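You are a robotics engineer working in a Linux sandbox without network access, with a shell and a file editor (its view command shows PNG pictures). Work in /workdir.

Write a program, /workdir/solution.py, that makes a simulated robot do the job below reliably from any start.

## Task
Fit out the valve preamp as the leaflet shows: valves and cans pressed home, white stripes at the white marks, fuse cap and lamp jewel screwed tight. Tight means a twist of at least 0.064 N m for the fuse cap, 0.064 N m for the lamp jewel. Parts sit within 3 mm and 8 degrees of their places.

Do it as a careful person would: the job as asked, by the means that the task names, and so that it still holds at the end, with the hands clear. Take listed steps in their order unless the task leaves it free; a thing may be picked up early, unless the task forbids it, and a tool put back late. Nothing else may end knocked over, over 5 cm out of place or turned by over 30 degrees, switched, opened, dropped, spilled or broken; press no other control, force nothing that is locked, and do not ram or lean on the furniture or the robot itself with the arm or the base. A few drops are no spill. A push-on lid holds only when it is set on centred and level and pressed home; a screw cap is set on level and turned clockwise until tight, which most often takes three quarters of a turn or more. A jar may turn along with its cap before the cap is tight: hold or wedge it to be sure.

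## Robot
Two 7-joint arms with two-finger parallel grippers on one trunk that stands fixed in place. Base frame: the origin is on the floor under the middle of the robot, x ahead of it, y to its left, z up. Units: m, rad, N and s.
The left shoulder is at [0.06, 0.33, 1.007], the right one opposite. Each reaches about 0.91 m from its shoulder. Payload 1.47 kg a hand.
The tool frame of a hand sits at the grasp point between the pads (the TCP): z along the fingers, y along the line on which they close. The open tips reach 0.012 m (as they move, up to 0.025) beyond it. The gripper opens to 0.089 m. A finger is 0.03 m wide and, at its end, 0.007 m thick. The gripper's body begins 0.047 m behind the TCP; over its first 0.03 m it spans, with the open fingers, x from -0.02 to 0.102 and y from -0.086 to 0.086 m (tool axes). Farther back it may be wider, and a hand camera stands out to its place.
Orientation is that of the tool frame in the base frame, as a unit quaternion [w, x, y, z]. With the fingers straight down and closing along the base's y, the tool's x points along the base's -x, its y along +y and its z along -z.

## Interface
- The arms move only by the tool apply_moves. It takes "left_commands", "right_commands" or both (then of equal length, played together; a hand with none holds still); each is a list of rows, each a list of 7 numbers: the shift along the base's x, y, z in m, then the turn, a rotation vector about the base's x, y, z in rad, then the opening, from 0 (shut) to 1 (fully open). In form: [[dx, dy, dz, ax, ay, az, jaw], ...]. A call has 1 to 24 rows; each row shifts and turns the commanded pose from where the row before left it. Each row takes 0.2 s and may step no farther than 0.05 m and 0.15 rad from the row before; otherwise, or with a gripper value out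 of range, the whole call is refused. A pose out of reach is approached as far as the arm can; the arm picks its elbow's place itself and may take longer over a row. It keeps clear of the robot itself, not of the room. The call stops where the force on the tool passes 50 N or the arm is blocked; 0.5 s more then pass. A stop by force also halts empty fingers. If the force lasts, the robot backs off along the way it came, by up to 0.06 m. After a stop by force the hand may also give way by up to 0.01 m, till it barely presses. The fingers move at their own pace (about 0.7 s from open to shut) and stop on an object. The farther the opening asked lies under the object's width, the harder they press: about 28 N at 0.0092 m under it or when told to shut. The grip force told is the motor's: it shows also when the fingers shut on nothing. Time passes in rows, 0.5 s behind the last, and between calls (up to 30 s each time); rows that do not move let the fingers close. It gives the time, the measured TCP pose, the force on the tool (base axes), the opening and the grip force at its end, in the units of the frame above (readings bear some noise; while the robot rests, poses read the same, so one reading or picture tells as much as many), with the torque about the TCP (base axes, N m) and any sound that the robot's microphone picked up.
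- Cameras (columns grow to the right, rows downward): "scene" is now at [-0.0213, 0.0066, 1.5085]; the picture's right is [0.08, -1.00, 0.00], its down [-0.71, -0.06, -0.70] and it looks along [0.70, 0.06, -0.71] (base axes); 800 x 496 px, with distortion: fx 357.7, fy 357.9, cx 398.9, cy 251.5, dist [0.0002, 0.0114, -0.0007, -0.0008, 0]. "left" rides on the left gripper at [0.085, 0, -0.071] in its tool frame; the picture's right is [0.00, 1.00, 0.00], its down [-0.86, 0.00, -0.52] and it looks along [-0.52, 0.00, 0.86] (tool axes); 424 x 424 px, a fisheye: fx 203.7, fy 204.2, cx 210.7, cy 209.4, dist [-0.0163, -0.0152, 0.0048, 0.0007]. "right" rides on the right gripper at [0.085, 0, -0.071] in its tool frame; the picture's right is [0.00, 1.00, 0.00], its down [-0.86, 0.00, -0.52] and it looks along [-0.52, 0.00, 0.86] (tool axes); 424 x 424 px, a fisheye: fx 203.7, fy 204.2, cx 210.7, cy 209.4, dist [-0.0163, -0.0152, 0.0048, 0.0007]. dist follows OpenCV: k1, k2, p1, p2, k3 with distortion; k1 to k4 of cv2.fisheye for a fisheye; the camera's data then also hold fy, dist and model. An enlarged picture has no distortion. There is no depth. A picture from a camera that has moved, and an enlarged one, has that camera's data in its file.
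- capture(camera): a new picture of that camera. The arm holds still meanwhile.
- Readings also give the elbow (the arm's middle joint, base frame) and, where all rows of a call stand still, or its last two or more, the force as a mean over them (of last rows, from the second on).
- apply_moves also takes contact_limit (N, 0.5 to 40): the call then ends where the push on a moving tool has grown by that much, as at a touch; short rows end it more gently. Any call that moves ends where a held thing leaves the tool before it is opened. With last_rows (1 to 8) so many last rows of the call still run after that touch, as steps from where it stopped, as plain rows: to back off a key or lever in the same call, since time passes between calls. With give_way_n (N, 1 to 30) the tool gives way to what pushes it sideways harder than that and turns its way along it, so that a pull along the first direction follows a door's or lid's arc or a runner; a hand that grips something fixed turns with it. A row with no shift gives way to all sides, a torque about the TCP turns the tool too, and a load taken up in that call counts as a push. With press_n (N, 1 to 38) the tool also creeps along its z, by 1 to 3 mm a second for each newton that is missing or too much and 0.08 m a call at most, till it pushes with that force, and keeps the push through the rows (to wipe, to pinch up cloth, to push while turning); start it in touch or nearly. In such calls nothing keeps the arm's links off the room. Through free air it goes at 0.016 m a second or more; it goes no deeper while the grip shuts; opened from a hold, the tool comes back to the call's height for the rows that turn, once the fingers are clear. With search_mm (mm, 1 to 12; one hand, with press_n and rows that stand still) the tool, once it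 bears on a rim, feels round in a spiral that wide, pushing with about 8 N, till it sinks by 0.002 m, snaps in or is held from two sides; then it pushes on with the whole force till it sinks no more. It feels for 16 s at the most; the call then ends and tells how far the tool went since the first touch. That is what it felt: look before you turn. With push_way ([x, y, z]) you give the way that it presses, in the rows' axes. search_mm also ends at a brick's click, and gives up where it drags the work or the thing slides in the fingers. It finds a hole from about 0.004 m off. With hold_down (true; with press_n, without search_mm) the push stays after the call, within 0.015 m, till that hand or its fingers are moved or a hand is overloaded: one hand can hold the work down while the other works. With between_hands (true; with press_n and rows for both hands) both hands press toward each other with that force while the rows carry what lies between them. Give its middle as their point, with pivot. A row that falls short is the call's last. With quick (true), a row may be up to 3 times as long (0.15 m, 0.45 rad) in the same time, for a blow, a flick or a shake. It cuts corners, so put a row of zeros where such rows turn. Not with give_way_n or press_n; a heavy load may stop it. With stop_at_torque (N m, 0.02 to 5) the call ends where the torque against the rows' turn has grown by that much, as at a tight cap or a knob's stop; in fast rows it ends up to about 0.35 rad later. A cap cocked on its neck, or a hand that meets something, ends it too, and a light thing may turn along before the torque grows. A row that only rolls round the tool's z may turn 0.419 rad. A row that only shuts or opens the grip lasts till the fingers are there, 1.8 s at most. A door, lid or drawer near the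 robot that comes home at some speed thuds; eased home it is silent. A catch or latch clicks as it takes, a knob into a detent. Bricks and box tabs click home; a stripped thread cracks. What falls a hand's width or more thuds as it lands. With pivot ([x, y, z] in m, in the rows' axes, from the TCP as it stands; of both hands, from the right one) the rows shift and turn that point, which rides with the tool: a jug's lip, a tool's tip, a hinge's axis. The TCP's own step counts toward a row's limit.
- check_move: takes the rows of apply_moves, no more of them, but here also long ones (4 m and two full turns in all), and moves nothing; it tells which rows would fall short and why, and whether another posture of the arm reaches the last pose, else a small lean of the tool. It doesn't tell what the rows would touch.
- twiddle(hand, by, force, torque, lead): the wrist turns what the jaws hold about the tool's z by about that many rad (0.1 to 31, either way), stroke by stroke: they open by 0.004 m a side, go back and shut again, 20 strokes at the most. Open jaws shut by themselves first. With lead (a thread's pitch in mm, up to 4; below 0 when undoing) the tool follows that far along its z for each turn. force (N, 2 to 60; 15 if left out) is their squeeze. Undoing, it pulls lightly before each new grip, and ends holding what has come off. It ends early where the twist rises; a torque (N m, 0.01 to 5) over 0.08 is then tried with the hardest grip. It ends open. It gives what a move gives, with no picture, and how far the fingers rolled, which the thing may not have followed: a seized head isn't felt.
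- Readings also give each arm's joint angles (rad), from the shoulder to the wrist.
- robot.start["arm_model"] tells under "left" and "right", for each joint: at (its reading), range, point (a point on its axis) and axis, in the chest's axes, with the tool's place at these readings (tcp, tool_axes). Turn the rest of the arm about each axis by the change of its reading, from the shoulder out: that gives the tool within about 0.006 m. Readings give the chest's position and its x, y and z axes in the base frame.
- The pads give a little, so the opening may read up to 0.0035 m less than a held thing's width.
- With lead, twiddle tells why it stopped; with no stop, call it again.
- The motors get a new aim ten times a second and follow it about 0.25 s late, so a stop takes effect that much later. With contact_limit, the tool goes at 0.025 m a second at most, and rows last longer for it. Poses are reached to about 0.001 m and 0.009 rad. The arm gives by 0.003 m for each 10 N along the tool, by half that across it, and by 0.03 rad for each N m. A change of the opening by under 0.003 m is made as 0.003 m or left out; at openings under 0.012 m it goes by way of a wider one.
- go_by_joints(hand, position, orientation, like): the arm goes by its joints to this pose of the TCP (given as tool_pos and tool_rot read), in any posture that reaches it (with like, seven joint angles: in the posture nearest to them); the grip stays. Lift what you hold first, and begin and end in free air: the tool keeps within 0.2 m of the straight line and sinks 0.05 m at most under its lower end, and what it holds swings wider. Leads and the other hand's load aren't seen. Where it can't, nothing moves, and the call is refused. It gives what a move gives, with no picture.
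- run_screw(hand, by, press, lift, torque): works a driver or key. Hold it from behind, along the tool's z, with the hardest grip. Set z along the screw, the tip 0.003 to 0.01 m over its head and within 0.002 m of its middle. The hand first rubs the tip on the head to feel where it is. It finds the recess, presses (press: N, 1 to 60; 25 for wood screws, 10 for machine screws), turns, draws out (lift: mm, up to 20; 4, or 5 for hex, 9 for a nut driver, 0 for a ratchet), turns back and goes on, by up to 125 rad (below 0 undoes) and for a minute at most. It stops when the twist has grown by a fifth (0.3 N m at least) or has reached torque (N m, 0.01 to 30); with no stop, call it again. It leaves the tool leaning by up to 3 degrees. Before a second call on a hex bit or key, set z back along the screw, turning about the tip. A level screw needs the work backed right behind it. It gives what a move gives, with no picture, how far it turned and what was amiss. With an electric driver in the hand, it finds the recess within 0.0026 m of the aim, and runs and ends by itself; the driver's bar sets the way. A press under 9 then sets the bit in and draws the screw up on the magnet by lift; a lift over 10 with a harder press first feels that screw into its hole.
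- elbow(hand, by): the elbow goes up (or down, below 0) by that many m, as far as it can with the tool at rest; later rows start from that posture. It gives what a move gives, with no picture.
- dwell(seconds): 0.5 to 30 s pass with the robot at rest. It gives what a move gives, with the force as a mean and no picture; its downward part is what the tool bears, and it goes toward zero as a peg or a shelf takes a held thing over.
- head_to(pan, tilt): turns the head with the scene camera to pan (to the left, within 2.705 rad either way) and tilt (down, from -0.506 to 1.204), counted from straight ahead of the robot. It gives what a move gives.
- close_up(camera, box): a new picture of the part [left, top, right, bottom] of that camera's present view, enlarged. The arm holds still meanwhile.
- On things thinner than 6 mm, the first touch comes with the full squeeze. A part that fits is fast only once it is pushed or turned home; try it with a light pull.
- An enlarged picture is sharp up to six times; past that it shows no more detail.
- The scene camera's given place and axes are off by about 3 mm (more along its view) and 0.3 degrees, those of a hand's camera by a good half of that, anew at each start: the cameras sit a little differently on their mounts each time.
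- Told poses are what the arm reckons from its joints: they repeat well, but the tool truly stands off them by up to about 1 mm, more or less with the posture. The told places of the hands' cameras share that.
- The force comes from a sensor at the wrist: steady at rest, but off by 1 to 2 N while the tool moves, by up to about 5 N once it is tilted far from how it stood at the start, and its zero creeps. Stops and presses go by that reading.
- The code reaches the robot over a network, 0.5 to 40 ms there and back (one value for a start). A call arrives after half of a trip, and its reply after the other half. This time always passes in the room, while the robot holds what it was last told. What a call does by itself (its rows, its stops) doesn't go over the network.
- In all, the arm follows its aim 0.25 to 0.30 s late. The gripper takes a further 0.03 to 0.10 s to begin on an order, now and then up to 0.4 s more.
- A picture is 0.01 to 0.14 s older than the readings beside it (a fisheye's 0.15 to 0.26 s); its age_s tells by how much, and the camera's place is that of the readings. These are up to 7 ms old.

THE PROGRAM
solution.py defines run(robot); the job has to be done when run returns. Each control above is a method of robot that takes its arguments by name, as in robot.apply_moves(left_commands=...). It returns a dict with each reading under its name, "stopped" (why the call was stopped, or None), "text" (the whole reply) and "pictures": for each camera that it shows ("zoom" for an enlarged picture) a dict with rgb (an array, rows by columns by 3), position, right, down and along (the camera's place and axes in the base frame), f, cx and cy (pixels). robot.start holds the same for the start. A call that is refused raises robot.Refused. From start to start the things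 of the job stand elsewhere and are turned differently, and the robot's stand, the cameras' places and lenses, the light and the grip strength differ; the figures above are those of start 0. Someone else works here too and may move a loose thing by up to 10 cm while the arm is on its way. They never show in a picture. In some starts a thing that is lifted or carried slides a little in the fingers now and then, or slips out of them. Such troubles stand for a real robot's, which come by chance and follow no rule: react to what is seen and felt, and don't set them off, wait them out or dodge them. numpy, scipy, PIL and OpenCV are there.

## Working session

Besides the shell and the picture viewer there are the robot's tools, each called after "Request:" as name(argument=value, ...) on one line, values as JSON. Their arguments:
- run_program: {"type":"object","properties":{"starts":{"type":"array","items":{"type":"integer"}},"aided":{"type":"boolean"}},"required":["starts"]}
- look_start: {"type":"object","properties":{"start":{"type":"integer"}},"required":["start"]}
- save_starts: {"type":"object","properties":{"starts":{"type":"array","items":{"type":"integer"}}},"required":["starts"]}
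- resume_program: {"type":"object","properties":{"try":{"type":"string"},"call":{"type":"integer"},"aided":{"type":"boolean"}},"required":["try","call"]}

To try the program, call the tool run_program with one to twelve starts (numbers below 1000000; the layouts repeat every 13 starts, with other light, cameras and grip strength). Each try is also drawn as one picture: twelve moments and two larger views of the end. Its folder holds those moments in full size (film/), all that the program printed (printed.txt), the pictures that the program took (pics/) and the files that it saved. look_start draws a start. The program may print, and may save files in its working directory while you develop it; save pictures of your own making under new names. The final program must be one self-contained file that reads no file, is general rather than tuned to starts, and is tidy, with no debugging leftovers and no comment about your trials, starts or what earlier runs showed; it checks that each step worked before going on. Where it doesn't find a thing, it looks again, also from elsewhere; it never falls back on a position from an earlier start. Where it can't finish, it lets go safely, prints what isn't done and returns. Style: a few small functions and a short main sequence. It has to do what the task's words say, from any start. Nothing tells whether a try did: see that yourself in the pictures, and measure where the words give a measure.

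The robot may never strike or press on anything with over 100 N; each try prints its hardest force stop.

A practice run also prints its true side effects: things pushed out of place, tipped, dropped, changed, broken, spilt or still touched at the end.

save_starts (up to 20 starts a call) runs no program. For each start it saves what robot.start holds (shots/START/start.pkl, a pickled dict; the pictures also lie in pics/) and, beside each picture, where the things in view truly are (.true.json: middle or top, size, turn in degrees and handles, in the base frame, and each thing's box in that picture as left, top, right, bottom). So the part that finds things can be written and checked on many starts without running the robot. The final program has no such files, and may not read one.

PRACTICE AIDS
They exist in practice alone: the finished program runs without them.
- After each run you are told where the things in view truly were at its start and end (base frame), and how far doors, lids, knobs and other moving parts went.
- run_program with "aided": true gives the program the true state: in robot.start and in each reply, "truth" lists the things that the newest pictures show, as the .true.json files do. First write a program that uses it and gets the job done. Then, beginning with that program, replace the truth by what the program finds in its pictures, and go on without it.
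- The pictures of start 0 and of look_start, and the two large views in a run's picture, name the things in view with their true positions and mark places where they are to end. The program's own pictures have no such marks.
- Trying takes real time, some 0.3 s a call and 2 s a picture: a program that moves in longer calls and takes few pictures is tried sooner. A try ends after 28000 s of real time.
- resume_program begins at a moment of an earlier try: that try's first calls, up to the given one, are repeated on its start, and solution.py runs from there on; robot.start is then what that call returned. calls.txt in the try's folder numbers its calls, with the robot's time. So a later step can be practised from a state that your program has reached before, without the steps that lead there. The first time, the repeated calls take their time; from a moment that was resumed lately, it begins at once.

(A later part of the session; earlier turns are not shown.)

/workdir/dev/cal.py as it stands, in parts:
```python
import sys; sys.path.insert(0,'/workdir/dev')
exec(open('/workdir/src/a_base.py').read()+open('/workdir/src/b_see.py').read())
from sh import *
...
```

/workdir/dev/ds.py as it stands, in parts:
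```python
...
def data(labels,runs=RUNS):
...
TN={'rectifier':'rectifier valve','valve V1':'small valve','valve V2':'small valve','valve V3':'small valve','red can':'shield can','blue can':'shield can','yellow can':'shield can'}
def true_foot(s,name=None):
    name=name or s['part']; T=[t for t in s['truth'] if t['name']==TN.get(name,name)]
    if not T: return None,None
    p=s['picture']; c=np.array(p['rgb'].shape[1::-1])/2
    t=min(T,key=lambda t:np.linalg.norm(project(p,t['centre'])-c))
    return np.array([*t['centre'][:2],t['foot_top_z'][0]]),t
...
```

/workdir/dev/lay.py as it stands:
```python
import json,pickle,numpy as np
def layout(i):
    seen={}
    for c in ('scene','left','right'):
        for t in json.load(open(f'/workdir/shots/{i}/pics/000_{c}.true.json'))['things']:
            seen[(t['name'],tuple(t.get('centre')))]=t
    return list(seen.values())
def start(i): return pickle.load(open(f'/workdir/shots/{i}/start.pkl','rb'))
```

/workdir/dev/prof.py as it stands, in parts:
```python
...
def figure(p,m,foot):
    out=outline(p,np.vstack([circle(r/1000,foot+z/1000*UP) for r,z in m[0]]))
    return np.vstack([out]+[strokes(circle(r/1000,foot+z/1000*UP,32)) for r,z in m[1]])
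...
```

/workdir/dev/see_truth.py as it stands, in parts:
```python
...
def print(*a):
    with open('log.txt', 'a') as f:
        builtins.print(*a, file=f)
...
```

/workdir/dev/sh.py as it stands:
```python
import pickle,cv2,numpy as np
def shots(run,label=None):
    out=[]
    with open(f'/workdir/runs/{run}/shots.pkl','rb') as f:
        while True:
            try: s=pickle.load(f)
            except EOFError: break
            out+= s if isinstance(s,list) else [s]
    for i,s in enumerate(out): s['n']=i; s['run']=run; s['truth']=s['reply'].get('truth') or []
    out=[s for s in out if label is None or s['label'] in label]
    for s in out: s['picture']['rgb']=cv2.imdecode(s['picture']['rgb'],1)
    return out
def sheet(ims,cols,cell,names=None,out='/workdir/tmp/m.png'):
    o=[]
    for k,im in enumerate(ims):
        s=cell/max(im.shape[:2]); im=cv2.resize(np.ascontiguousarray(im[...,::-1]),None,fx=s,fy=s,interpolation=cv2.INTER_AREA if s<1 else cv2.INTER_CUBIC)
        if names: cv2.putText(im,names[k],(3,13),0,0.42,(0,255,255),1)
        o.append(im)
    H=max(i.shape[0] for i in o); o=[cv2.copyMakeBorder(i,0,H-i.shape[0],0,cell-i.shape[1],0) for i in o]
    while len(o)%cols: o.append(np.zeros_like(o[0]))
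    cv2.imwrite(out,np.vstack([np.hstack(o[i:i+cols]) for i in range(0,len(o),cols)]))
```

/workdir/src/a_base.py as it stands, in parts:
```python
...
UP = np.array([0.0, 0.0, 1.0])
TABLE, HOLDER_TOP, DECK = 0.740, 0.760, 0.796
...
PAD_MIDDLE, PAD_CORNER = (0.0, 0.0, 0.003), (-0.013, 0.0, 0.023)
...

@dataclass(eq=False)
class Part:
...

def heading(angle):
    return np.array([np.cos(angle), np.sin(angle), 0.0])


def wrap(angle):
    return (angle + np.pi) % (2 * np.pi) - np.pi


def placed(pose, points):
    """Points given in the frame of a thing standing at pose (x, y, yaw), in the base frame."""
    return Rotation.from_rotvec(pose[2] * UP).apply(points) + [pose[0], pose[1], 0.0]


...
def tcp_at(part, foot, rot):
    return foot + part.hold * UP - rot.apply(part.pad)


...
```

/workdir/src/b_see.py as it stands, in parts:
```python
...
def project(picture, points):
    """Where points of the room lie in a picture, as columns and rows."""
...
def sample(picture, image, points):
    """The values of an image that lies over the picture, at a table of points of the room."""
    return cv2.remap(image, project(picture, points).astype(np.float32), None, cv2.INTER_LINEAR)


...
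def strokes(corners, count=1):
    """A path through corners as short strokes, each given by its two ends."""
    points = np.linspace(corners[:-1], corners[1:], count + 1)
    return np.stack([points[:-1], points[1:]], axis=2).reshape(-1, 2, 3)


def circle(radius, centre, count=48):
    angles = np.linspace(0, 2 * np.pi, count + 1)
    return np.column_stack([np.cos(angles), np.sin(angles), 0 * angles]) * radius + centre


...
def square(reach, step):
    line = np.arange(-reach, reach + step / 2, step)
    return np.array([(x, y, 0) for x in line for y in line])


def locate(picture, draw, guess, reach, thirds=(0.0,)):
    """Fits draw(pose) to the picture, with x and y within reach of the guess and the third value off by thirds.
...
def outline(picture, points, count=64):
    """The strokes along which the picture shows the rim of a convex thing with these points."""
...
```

View /workdir/tmp/m.png

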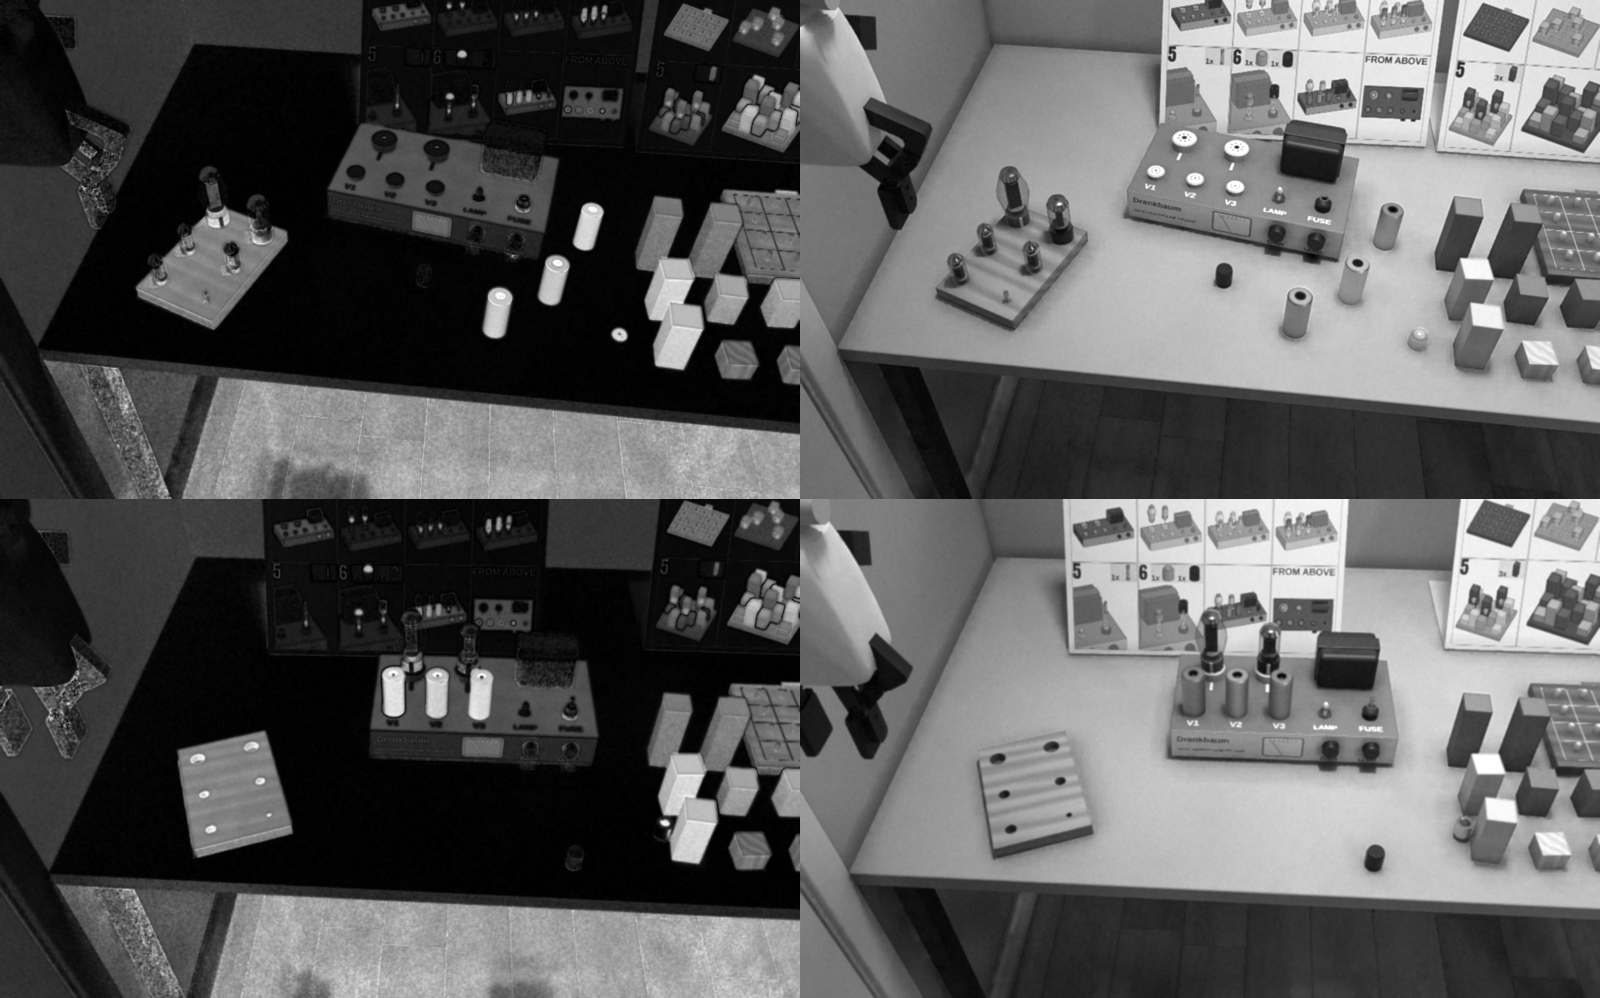

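```bash
cd /workdir; python3 - <<'E'
s=open('src/a_base.py').read()
i=s.index('@dataclass(eq=False)'); j=s.index('def heading(')
s=s[:i]+'''@dataclass(frozen=True)
class Kind:
    """A kind of round part. Outlines are (radius, height) in mm; heights count from the foot of the part."""
    profile: tuple      # its shape, from the foot up
    rings: tuple        # the circles that show on its top
    marks: tuple        # the circles of its seat, over the deck
    pad: tuple          # the point of the tool that takes the part's axis ...
    hold: float         # ... this far over the foot
    rim: float          # the height of the foot where it meets its seat
    home: float         # and where it is home


OCTAL_SOCKET = ((17.9, 14), (16.2, 15), (4, 15))
FUSE_HOLDER = ((11, 10.5), (6.6, 20), (4.5, 20))
RECTIFIER = Kind(((9.5, 0), (16.5, 13.5), (16.3, 32), (15, 73.5), (11.2, 81.5), (4, 86)),
                 ((11.3, 81.5), (14.9, 74.5)), OCTAL_SOCKET, PAD_MIDDLE, 0.058, 0.811, 0.797)
OUTPUT = Kind(((9.5, 0), (16.5, 13.5), (16.5, 32), (22.1, 60.5), (20.2, 72), (14.6, 94), (11.2, 101.5), (4, 106)),
              ((11.3, 101.5), (14.4, 94.5)), OCTAL_SOCKET, PAD_MIDDLE, 0.067, 0.811, 0.797)
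SMALL = Kind(((6, 0), (10.5, 8), (10.7, 46), (1.6, 58)), ((1.6, 58),),
             ((12.4, 8), (10.7, 9), (1.5, 9)), PAD_MIDDLE, 0.039, 0.805, 0.798)
CAN = Kind(((15, 0), (15, 62.5), (13.6, 64)), ((13.6, 64), (6.9, 64)),
           ((10.7, 48), (1.6, 60)), PAD_MIDDLE, 0.047, 0.856, 0.796)
FUSE = Kind(((3.1, 0), (3.1, 31.5), (2.6, 32)), ((2.6, 32),), FUSE_HOLDER, PAD_CORNER, 0.020, 0.816, 0.796)
JEWEL = Kind(((10.3, 0), (10.5, 18), (4, 25)), ((10.5, 18), (9, 18)),
             ((10.1, 3, 6), (6.2, 7)), PAD_CORNER, 0.0065, 0.817, 0.799)
CAP = Kind(((10.9, 0), (10.9, 26), (10.2, 27)), ((10.2, 27),), FUSE_HOLDER, PAD_CORNER, 0.0065, 0.828, 0.806)


@dataclass(eq=False)
class Part:
    name: str
    kind: Kind
    seat: tuple         # its place on the preamp
    slot: tuple = None  # its hole in the holder, with the height of its foot there
    paint: str = None   # the colour by which a loose part is found
    foot: np.ndarray = None
    fitted: bool = False

    width = property(lambda self: max(radius for radius, z in self.kind.profile[2 * self.keyed:]) / 500)
    height = property(lambda self: self.kind.profile[-1][1] / 1000)
    keyed = property(lambda self: self.kind in (RECTIFIER, OUTPUT))


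def kit():
    """The parts in the leaflet's order."""
    v1, v2, v3, lamp, fuse = ((x, -0.034) for x in (-0.120, -0.063, -0.006, 0.055, 0.115))
    return [
        Part('rectifier', RECTIFIER, (-0.022, 0.041), (0.036, 0.062, 0.746)),
        Part('output valve', OUTPUT, (-0.100, 0.041), (-0.036, 0.062, 0.746)),
        Part('valve V3', SMALL, v3, (0.036, -0.004, 0.753)),
        Part('valve V2', SMALL, v2, (-0.036, -0.064, 0.753)),
        Part('valve V1', SMALL, v1, (-0.036, -0.004, 0.753)),
        Part('red can', CAN, v1, paint='red'),
        Part('yellow can', CAN, v2, paint='yellow'),
        Part('blue can', CAN, v3, paint='blue'),
        Part('fuse', FUSE, fuse, (0.036, -0.064, 0.745)),
        Part('lamp jewel', JEWEL, lamp, paint='red'),
        Part('fuse cap', CAP, fuse, paint='black'),
    ]


'''+s[j:]
s=s.replace("    return Rotation.from_rotvec(pose[2] * UP).apply(points) + [pose[0], pose[1], 0.0]","    return points @ np.array([heading(pose[2]), heading(pose[2] + np.pi / 2), UP]) + [pose[0], pose[1], 0.0]")
s=s.replace("foot + part.hold * UP - rot.apply(part.pad)","foot + part.kind.hold * UP - rot.apply(part.kind.pad)")
s=s.replace("self.kind.profile[2 * self.keyed:]","self.kind.profile[3 * self.keyed:]")
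open('src/a_base.py','w').write(s)
E
cat > src/b_find.py <<'E'


# ---------------------------------------------------------------- finding things

CELL = 0.002
GRID = np.stack(np.meshgrid(np.arange(0.36, 1.12, CELL), np.arange(-0.50, 0.56, CELL), [0.0], indexing='ij'), -1)[:, :, 0]
WORK_AREA = (abs(GRID[..., 0] - 0.71) < 0.24) & (abs(GRID[..., 1] - 0.06) < 0.42)
PREAMP = ((-0.150, -0.074, TABLE), (0.150, 0.086, DECK))
KNOBS = ((0.040, -0.090, TABLE), (0.135, -0.074, 0.785))
TRANSFORMER = ((0.048, 0.003, DECK), (0.137, 0.077, 0.858))
HOLDER = ((-0.060, -0.088, TABLE), (0.060, 0.088, HOLDER_TOP))
PAINTS = {'green': (158, 22, 0.18), 'wood': (29, 11, 0.33), 'red': (0, 14, 0.55), 'yellow': (48, 12, 0.58),
          'blue': (218, 17, 0.55), 'any': (0, 181, 0.24)}  # hue, its spread, least saturation


def corners(box):
    return np.array([(x[0], y[1], z[2]) for z in box for x, y in zip([*box, *box[::-1]], sorted(box * 2))])


def lathe(circles, foot):
    return np.vstack([circle(radius / 1000, foot + z / 1000 * UP) for radius, z in circles])


def rings(circles, foot=0.0):
    """Strokes along level circles; one with a third number has so many corners."""
    return np.vstack([strokes(circle(radius / 1000, z / 1000 * UP, *sides), 48 // max(sides, default=48))
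                      for radius, z, *sides in circles]) + foot


def painted(picture, paint):
    """Where a picture of the table shows a paint. The bare table counts as white."""
    if 'hsv' not in picture:
        rgb = cv2.GaussianBlur(picture['rgb'].astype(np.float32), (0, 0), 0.8)
        seen = sample(picture, rgb, GRID + TABLE * UP)[WORK_AREA & (GRID[..., 0] < 0.72)]
        picture['hsv'] = cv2.cvtColor(rgb / np.median(seen[seen.min(1) > 0], axis=0), cv2.COLOR_RGB2HSV)
    hue, saturation, light = picture['hsv'].transpose(2, 0, 1)
    if paint == 'black':
        return np.float32((light < 0.42) & (saturation < 0.35))
    middle, spread, least = PAINTS[paint]
    return np.float32((abs((hue - middle + 180) % 360 - 180) < spread) & (saturation > least) & (light > 0.15))


def find_box(picture, paint, box, level, details=np.zeros((0, 2, 3))):
    """The pose of a painted box whose front is toward the robot, or None."""
    plan = sample(picture, painted(picture, paint), GRID[::2, ::2] + level * UP)
    near, best = square(0.2, 2 * CELL), (0.4, None)
    for yaw in np.radians(range(-160, -19, 3)):
        local = placed((0, 0, -yaw), near)[:, :2]
        beyond = np.maximum(box[0][:2] - local, local - box[1][:2]).max(1).reshape(101, 101)
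        inside, round_it = beyond < 0, abs(beyond - 0.012) < 0.01
        scores = cv2.filter2D(plan, -1, inside / inside.sum() - round_it / round_it.sum()) * WORK_AREA[::2, ::2]
        if scores.max() > best[0]:
            best = scores.max(), GRID[::2, ::2].reshape(-1, 3)[scores.argmax()] + yaw * UP
    return None if best[1] is None else fit_box(picture, box, best[1], details)


def fit_box(picture, box, guess, details):
    top = np.vstack([strokes(corners(box)[[4, 5, 6, 7, 4]], 24), details])
    pose, score = locate(picture, lambda at: np.vstack([placed(at, top), outline(picture, placed(at, corners(box)))]),
                         guess, 0.016, np.radians(np.linspace(-5, 5, 11)))
    return pose if score > 0.2 else None


def find_rod(picture, paint, feet, ends, radius):
    """Of the feet, that whose rod between two heights is best filled with paint, with none round it; or None."""
    low, high = (project(picture, feet + z * UP) @ [[1], [1j]] for z in ends)
    size = radius * picture['f'] / ((feet - picture['position']) @ picture['along'])[:, None]
    around = np.exp(1j * np.linspace(0, 2 * np.pi, 20, endpoint=False))
    spokes = size * np.exp(1j * np.angle(high - low))

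    def share(along, out):
        at = low + (high - low) * along + spokes * out
        return ndimage.map_coordinates(painted(picture, paint), [at.imag, at.real], order=1).mean(1)

    scores = share(np.linspace(0, 1, 20), 0.55 * around ** 7) - share(np.clip(0.5 + around.real, 0, 1), 1.6 * around)
    print('    rod', paint, scores.max().round(2))
    return feet[scores > scores.max() - 0.04][scores[scores > scores.max() - 0.04].argmax()] if scores.max() > 0.5 else None
E
cat > dev/env.py <<'E'
import sys; sys.path.insert(0,'/workdir/dev')
exec(''.join(open(f'/workdir/src/{n}.py').read() for n in ('a_base','b_see','b_find')))
from sh import *
from lay import *
np.set_printoptions(precision=2,suppress=True,linewidth=200)
def draw(p,D,K=2,col=(0,255,0),gain=1.6,im=None):
    if im is None: im=cv2.resize(np.clip(p['rgb']*gain,0,255).astype(np.uint8),None,fx=K,fy=K,interpolation=cv2.INTER_CUBIC)
    for a,b in (project(p,D)+.5)*K-.5:
        cv2.line(im,tuple((a*16).astype(int)),tuple(((a+(b-a)*.5)*16).astype(int)),col,1,cv2.LINE_AA,4)
    return im
E
cat > tmp/v1.py <<'E'
import sys,time; sys.path.insert(0,'dev')
from env import *
P=kit()
seats=np.vstack([placed((*p.seat,np.pi/2),rings(p.kind.marks[:2],DECK*UP))[::3] for p in P[:5]])
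ims=[]
for r in ['018_start0','019_start2','019_start3','019_start4','019_start5']:
  for s in shots(r,['survey']):
    p=s['picture']; t0=time.time()
    amp=find_box(p,'green',PREAMP,DECK,seats); ho=find_box(p,'wood',HOLDER,.75)
    T={t['name']:t for t in s['truth']}
    def err(a,n): return None if a is None or n not in T else np.r_[(a[:2]-T[n]['centre'][:2])*1000,np.degrees(a[2])-T[n]['yaw']]
    print(r,err(amp,'valve preamp'),err(ho,'valve holder'),round(time.time()-t0,1))
    feet=GRID[WORK_AREA]+TABLE*UP
    l=placed((0,0,-amp[2]),feet-[*amp[:2],0]); feet=feet[(abs(l[:,0])>.16)|(l[:,1]<-.095)]
    for q in P:
        if q.paint:
            f=find_rod(p,q.paint,feet,*(((.02,.023),.008) if q.kind is JEWEL else ((0,q.height),q.width/2)))
            n='shield can' if q.kind is CAN else q.name
            if f is not None: print('     ',q.name,min((f[:2]-t['centre'][:2] for t in s['truth'] if t['name']==n),key=np.linalg.norm,default=np.zeros(2))*1000)
    D=np.vstack([placed(amp,seats),placed(amp,strokes(corners(PREAMP)[[4,5,6,7,4,0,1,5]],24)),placed(ho,strokes(corners(HOLDER)[[4,5,6,7,4,0,1,5]],24))])
    ims.append(draw(p,D)[200:700,200:1300])
sheet(ims[:2],1,1100)
E
python3 tmp/v1.py
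```

```text
018_start0 [-0.3  -7.35 -0.23] None 0.5
    rod red 1.0
      red can [-5. -7.]
    rod yellow 1.0
      yellow can [ 4. -5.]
    rod blue 1.0
      blue can [-6. -4.]
    rod red 1.0
      lamp jewel [-1. -6.]
    rod black 0.91
      fuse cap [154. 393.]
018_start0 [-0.37 -7.32 -0.19] None 0.4
    rod red 1.0
      red can [-5. -7.]
    rod yellow 1.0
      yellow can [ 4. -5.]
    rod blue 1.0
      blue can [-6. -4.]
    rod red 1.0
      lamp jewel [-1. -6.]
    rod black 0.91
      fuse cap [-4. -5.]
018_start0 [-0.44 -7.36 -0.14] None 0.4
    rod red 1.0
      red can [-5. -7.]
    rod yellow 1.0
      yellow can [ 4. -7.]
    rod blue 1.0
      blue can [-6. -4.]
    rod red 1.0
      lamp jewel [-1. -6.]
    rod black 0.91
      fuse cap [-4. -5.]
018_start0 [-0.4  -7.33 -0.17] None 0.4
    rod red 1.0
      red can [-5. -7.]
    rod yellow 1.0
      yellow can [ 4. -5.]
    rod blue 1.0
      blue can [-6. -4.]
    rod red 1.0
      lamp jewel [-1. -6.]
    rod black 0.91
      fuse cap [-4. -5.]
018_start0 [-1.02 -7.66  0.27] None 0.4
    rod red 0.12
    rod yellow 0.0
    rod blue 0.0
    rod red 0.16
    rod black 0.91
      fuse cap [-4. -5.]
018_start0 [-0.29 -7.68  0.33] None 0.4
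    rod red 0.12
    rod yellow 0.06
    rod blue 0.0
    rod red 0.19
    rod black 0.95
      fuse cap [-2. -3.]
018_start0 [-1.19 -7.84  0.19] None 0.4
    rod red 0.13
    rod yellow 0.05
    rod blue 0.0
    rod red 0.16
    rod black 0.88
      fuse cap [ 20. 382.]
018_start0 [ 0.25 -6.43  0.14] None 0.4
    rod red 0.12
    rod yellow 0.05
    rod blue 0.0
    rod red 0.47
    rod black 0.86
      fuse cap [ 40. 383.]
019_start2 [0.59 3.86 0.2 ] None 0.4
    rod red 1.0
      red can [-4.  9.]
    rod yellow 0.99
      yellow can [5. 5.]
    rod blue 1.0
      blue can [-5.  7.]
    rod red 1.0
      lamp jewel [0. 4.]
    rod black 1.0
      fuse cap [-2.  5.]
019_start3 [-2.74  2.8  -0.41] None 0.4
    rod red 1.0
      red can [-11.   9.]
    rod yellow 1.0
      yellow can [-9.  8.]
    rod blue 1.0
      blue can [-8.  5.]
    rod red 1.0
      lamp jewel [-3.  2.]
    rod black 0.98
      fuse cap [-5.  4.]
019_start3 [-3.06  3.   -0.31] None 0.4
    rod red 1.0
      red can [-9.  7.]
    rod yellow 1.0
      yellow can [-1.  4.]
    rod blue 1.0
      blue can [-8.  5.]
    rod red 1.0
      lamp jewel [-3.  2.]
    rod black 0.97
      fuse cap [-5.  4.]
019_start4 [ 5.18 -3.5  -0.17] None 0.4
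    rod red 1.0
      red can [-4. -1.]
    rod yellow 1.0
      yellow can [ 5. -2.]
    rod blue 1.0
      blue can [-5.  0.]
    rod red 1.0
      lamp jewel [ 0. -2.]
    rod black 1.0
      fuse cap [ 4. -5.]
019_start4 [ 4.45 -3.09  0.55] None 0.4
    rod red 0.29
    rod yellow 0.0
    rod blue 0.0
    rod red 1.0
      lamp jewel [ 1. -1.]
    rod black 1.0
      fuse cap [ 0. -3.]
019_start4 [ 5.01 -2.98  0.44] None 0.4
    rod red 0.29
    rod yellow 0.0
    rod blue 0.0
    rod red 1.0
      lamp jewel [-13.   4.]
    rod black 1.0
      fuse cap [ 0. -1.]
019_start5 [-3.61 -6.04  0.17] None 0.4
    rod red 1.0
      red can [-9. -1.]
    rod yellow 1.0
      yellow can [ 1. -6.]
    rod blue 1.0
      blue can [-9. -3.]
    rod red 1.0
      lamp jewel [-3. -5.]
    rod black 1.0
      fuse cap [-4. -6.]
019_start5 [-5.58 -5.71  0.81] None 0.4
    rod red 0.16
    rod yellow 0.0
    rod blue 0.0
    rod red 0.54
      lamp jewel [ 2. -5.]
    rod black 1.0
      fuse cap [-4. -6.]
```

View /workdir/tmp/m.png

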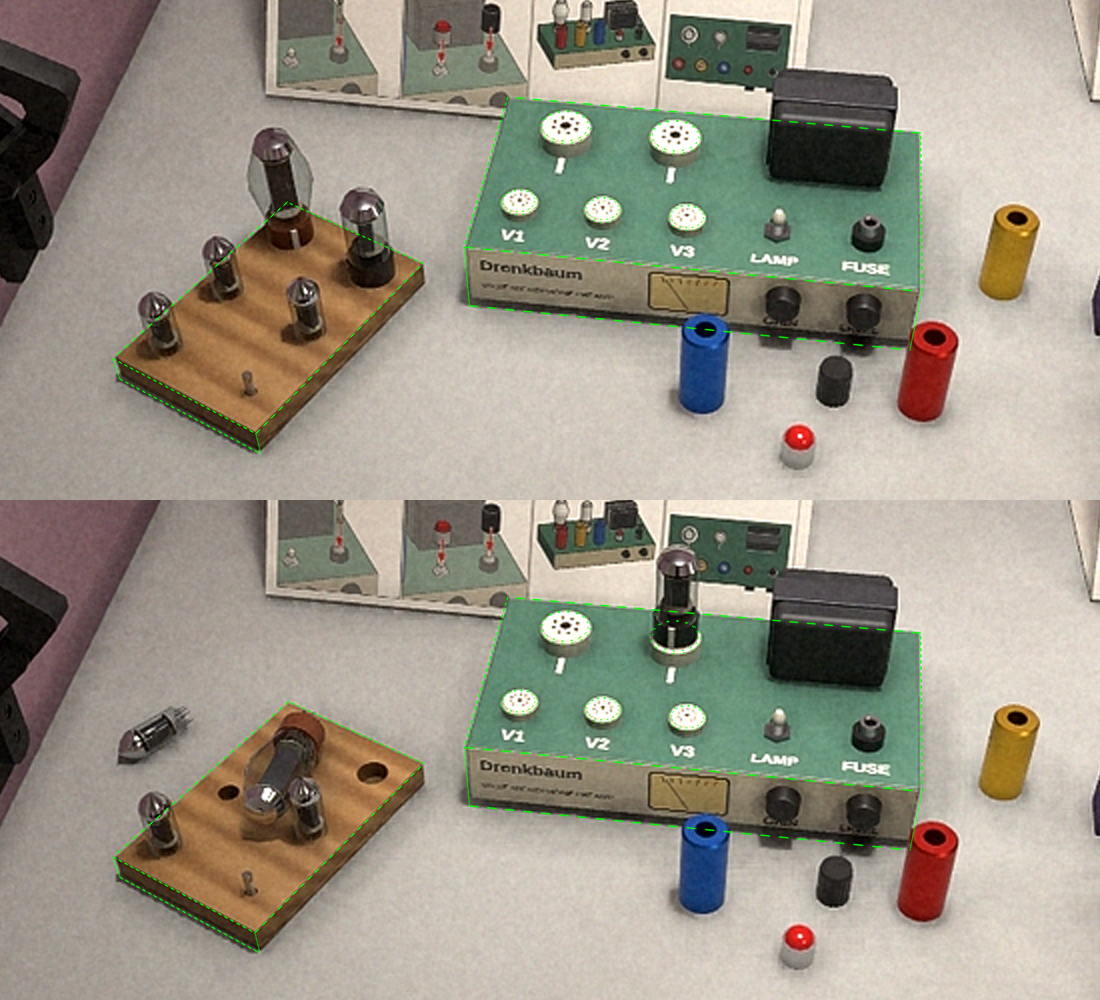

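```bash
cd /workdir; python3 - <<'E'
s=open('src/b_find.py').read()
i=s.index('def find_rod(')
s=s[:i]+'''def figure(picture, part, foot):
    """The strokes that the picture should show of a part that stands at foot."""
    return np.vstack([outline(picture, lathe(part.kind.profile, foot)), rings(part.kind.rings, foot)[::2]])


def fit_part(picture, part, guess, reach):
    """The foot of a part that stands within reach of guess, or None."""
    drawing = figure(picture, part, guess) - guess
    foot, score = locate(picture, lambda at: drawing + at, guess, reach)
    print('    fit', part.name, round(score, 2), 1000 * (foot - guess))
    return foot if score > 0.3 else None


def find_part(picture, part, taken):
    """The foot of a loose part, found by its paint where the picture is not taken by known things; or None."""
    feet = GRID[WORK_AREA & (sample(picture, taken, GRID + TABLE * UP) == 0)] + TABLE * UP
    ends, radius = ((0.020, 0.023), 0.008) if part.kind is JEWEL else ((0, part.height), part.width / 2)
    low, high = (project(picture, feet + z * UP) @ [[1], [1j]] for z in ends)
    size = radius * picture['f'] / ((feet - picture['position']) @ picture['along'])[:, None]
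    around = np.exp(1j * np.linspace(0, 2 * np.pi, 20, endpoint=False))

    def share(along, out):
        at = low + (high - low) * along + size * np.exp(1j * np.angle(high - low)) * out
        return ndimage.map_coordinates(painted(picture, part.paint), [at.imag, at.real], order=1).mean(1)

    scores = share(np.linspace(0, 1, 20), 0.6 * around ** 7) - share(np.clip(0.5 + around.real, 0, 1), 1.5 * around)
    return fit_part(picture, part, feet[scores.argmax()], 0.01) if scores.max() > 0.45 else None


def cover(picture, taken, points):
    """Marks the part of the picture that a convex thing with these points takes."""
    hull = cv2.convexHull(np.rint(project(picture, points)).astype(np.int32))
    cv2.fillConvexPoly(taken, hull, 1)
    cv2.polylines(taken, [hull], True, 1, 7)


def strangers(picture, taken):
    """The greatest height that coloured things, other than the known ones, can have on each cell of the table."""
    strange = cv2.morphologyEx(painted(picture, 'any') * (1 - taken), cv2.MORPH_OPEN, np.ones((5, 5)))
    solid, tops = GRID[..., 0] > 0.48, np.zeros(GRID.shape[:2])
    for z in np.arange(TABLE + 0.002, 0.88, 0.004):
        solid &= sample(picture, strange, GRID + z * UP) > 0.5
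        tops[solid] = z + 0.004
    return tops


def find_stripe(picture, foot):
    """The way that the white stripe on an octal valve's base faces, or None."""
    toward = np.arctan2(*(picture['position'] - foot)[1::-1])
    angles = toward + np.radians(np.arange(-90, 91))
    band = np.array([[foot + 0.017 * heading(a) + z * UP for a in angles] for z in np.linspace(0.017, 0.028, 9)])
    light = np.log(np.median(sample(picture, picture['rgb'].min(2).astype(np.float32), band), axis=0) + 10)
    mean = ndimage.uniform_filter1d(light, 11)
    ridge = (mean - np.maximum(np.roll(mean, 14), np.roll(mean, -14)))[20:-20]
    peak = ridge.argmax()
    print('    stripe', ridge.max().round(2), peak - 70)
    if ridge.max() < 0.5:
        return None
    near = slice(peak + 8, peak + 33)
    return np.average(angles[near], weights=light[near] > light[near].max() - ridge.max() / 2)
'''
open('src/b_find.py','w').write(s)
E
cat > tmp/v1.py <<'E'
import sys,time; sys.path.insert(0,'dev')
from env import *
import ds, builtins
P=kit()
seats=np.vstack([placed((*p.seat,np.pi/2),rings(p.kind.marks[:2],DECK*UP))[::3] for p in P[:5]])
ims=[]
for r in ['018_start0','019_start2','019_start3','019_start4','019_start5']:
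  for s in shots(r,['survey'])[:1]:
    p=s['picture']; t0=time.time(); L=layout(int(r[-1]))
    amp=find_box(p,'green',PREAMP,DECK,seats); 
    T={t['name']:t for t in L}
    p['position']=p['position']+np.r_[T['valve preamp']['centre'][:2]-amp[:2],0]
    amp=find_box(p,'green',PREAMP,DECK,seats);ho=find_box(p,'wood',HOLDER,.75)
    def err(a,n): return None if a is None or n not in T else np.r_[(a[:2]-T[n]['centre'][:2])*1000,np.degrees(a[2])-T[n]['yaw']]
    print(r,err(amp,'valve preamp'),err(ho,'valve holder'),round(time.time()-t0,1))
    taken=np.zeros(p['rgb'].shape[:2],np.float32)
    for b,ps in((PREAMP,amp),(KNOBS,amp),(TRANSFORMER,amp),(HOLDER,ho)): cover(p,taken,placed(ps,corners(b)))
    for q in P:
        f=find_part(p,q,taken) if q.paint else placed(ho,q.slot)
        n=ds.TN.get(q.name,q.name)
        if f is not None:
            print('     ',q.name,min((f[:2]-t['centre'][:2] for t in L if t['name']==n),key=np.linalg.norm,default=np.zeros(2))*1000)
            cover(p,taken,lathe(q.kind.profile,f))
    tops=strangers(p,taken); print(time.time()-t0)
    im=np.dstack([np.clip((tops-.74)/.14*255,0,255)]*3).astype(np.uint8)
    for t in L:
        if 'size' in t: cv2.circle(im,(int((t['centre'][1]+.5)/CELL),int((t['centre'][0]-.36)/CELL)),8,(255,0,0))
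    ims.append(im[::-1,::-1])
sheet(ims[:3],3,530)
for s in ds.data(['stripe']):
    f,t=ds.true_foot(s); q=[q for q in P if q.name==s['part']][0]
    a=find_stripe(s['picture'],fit_part(s['picture'],q,f,.01))
    print(a and np.degrees(wrap(a-np.radians(t['yaw']-90))).round(1))
E
python3 tmp/v1.py | grep -v "fit " | paste -sd' ' | sed 's/  */ /g; s/01[89]_/\n&/g; s/stripe/\n&/g' | paste -sd' ' | fold -w 220
```

```text
 018_start0 [-0.03 0.02 -0.27] [ 0.42 -1.34 0.22] 0.7 rectifier [ 0.55 -1.41] output valve [ 0.99 -1.13] valve V3 [ 0.63 -1.67] valve V2 [ 0.51 -1.36] valve V1 [ 1.07 -1.4 ] red can [1.21 0.71] yellow can [1.69 0.58] blu
e can [1.54 1.01] fuse [0. 0.] lamp jewel [1.96 1.57] fuse cap [1.24 1.28] 1.565943717956543  019_start2 [-0. 0.04 0.21] [ 1.24 0.16 -0.64] 0.6 rectifier [0.57 0.61] output valve [ 0.95 -0.01] valve V3 [0.8 0.88] valve V
2 [1.04 0.41] valve V1 [1.19 0.26] red can [1.85 1.66] yellow can [1.05 0.46] blue can [1.58 0.88] fuse [0. 0.] lamp jewel [2.05 0.97] fuse cap [1.7 0.62] 1.4822752475738525  019_start3 [ 0.01 0.01 -0.42] None 0.6 rectif
ier [1.53 0.16] output valve [0.76 0.81] valve V3 [0.77 0.87] valve V2 [1.13 0.71] valve V1 [1. 0.51] red can [0.21 0.62] yellow can [0.78 0.23] blue can [1.17 0.37] fuse [0. 0.] lamp jewel [0.39 0.42] fuse cap [1.08 0.2
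4] 1.465731143951416  019_start4 [-0.17 0.01 -0.29] [-0.68 3.03 -0.49] 0.6 rectifier [-1.51 2.55] output valve [-0.98 2.6 ] valve V3 [-1.39 3.04] valve V2 [-0.56 2.52] valve V1 [-0.86 3.08] red can [-2.43 1.96] yellow ca
n [-2.14 0.8 ] blue can [-1.49 1.48] fuse [0. 0.] lamp jewel [-2.95 1.68] fuse cap [-1.14 0.86] 1.491898775100708  019_start5 [-0. -0.03 0.21] [ 0.97 -0.26 -0.13] 0.6 rectifier [1.73 0.19] output valve [ 1.07 -0.53] valv
e V3 [ 1.06 -0.32] valve V2 [ 1.34 -0.42] valve V1 [ 1.41 -0.04] red can [1.98 1.03] yellow can [1.83 0.72] blue can [2.38 0.85] fuse [0. 0.] lamp jewel [1.82 0.19] fuse cap [2.2 0.85] 1.4755041599273682  stripe 0.73 -63
 7.5  stripe 0.94 7 -0.4Traceback (most recent call last):
  File "/workdir/tmp/v1.py", line 32, in <module>
    a=find_stripe(s['picture'],fit_part(s['picture'],q,f,.01))
  File "<string>", line 418, in find_stripe
TypeError: unsupported operand type(s) for -: 'float' and 'NoneType'
```

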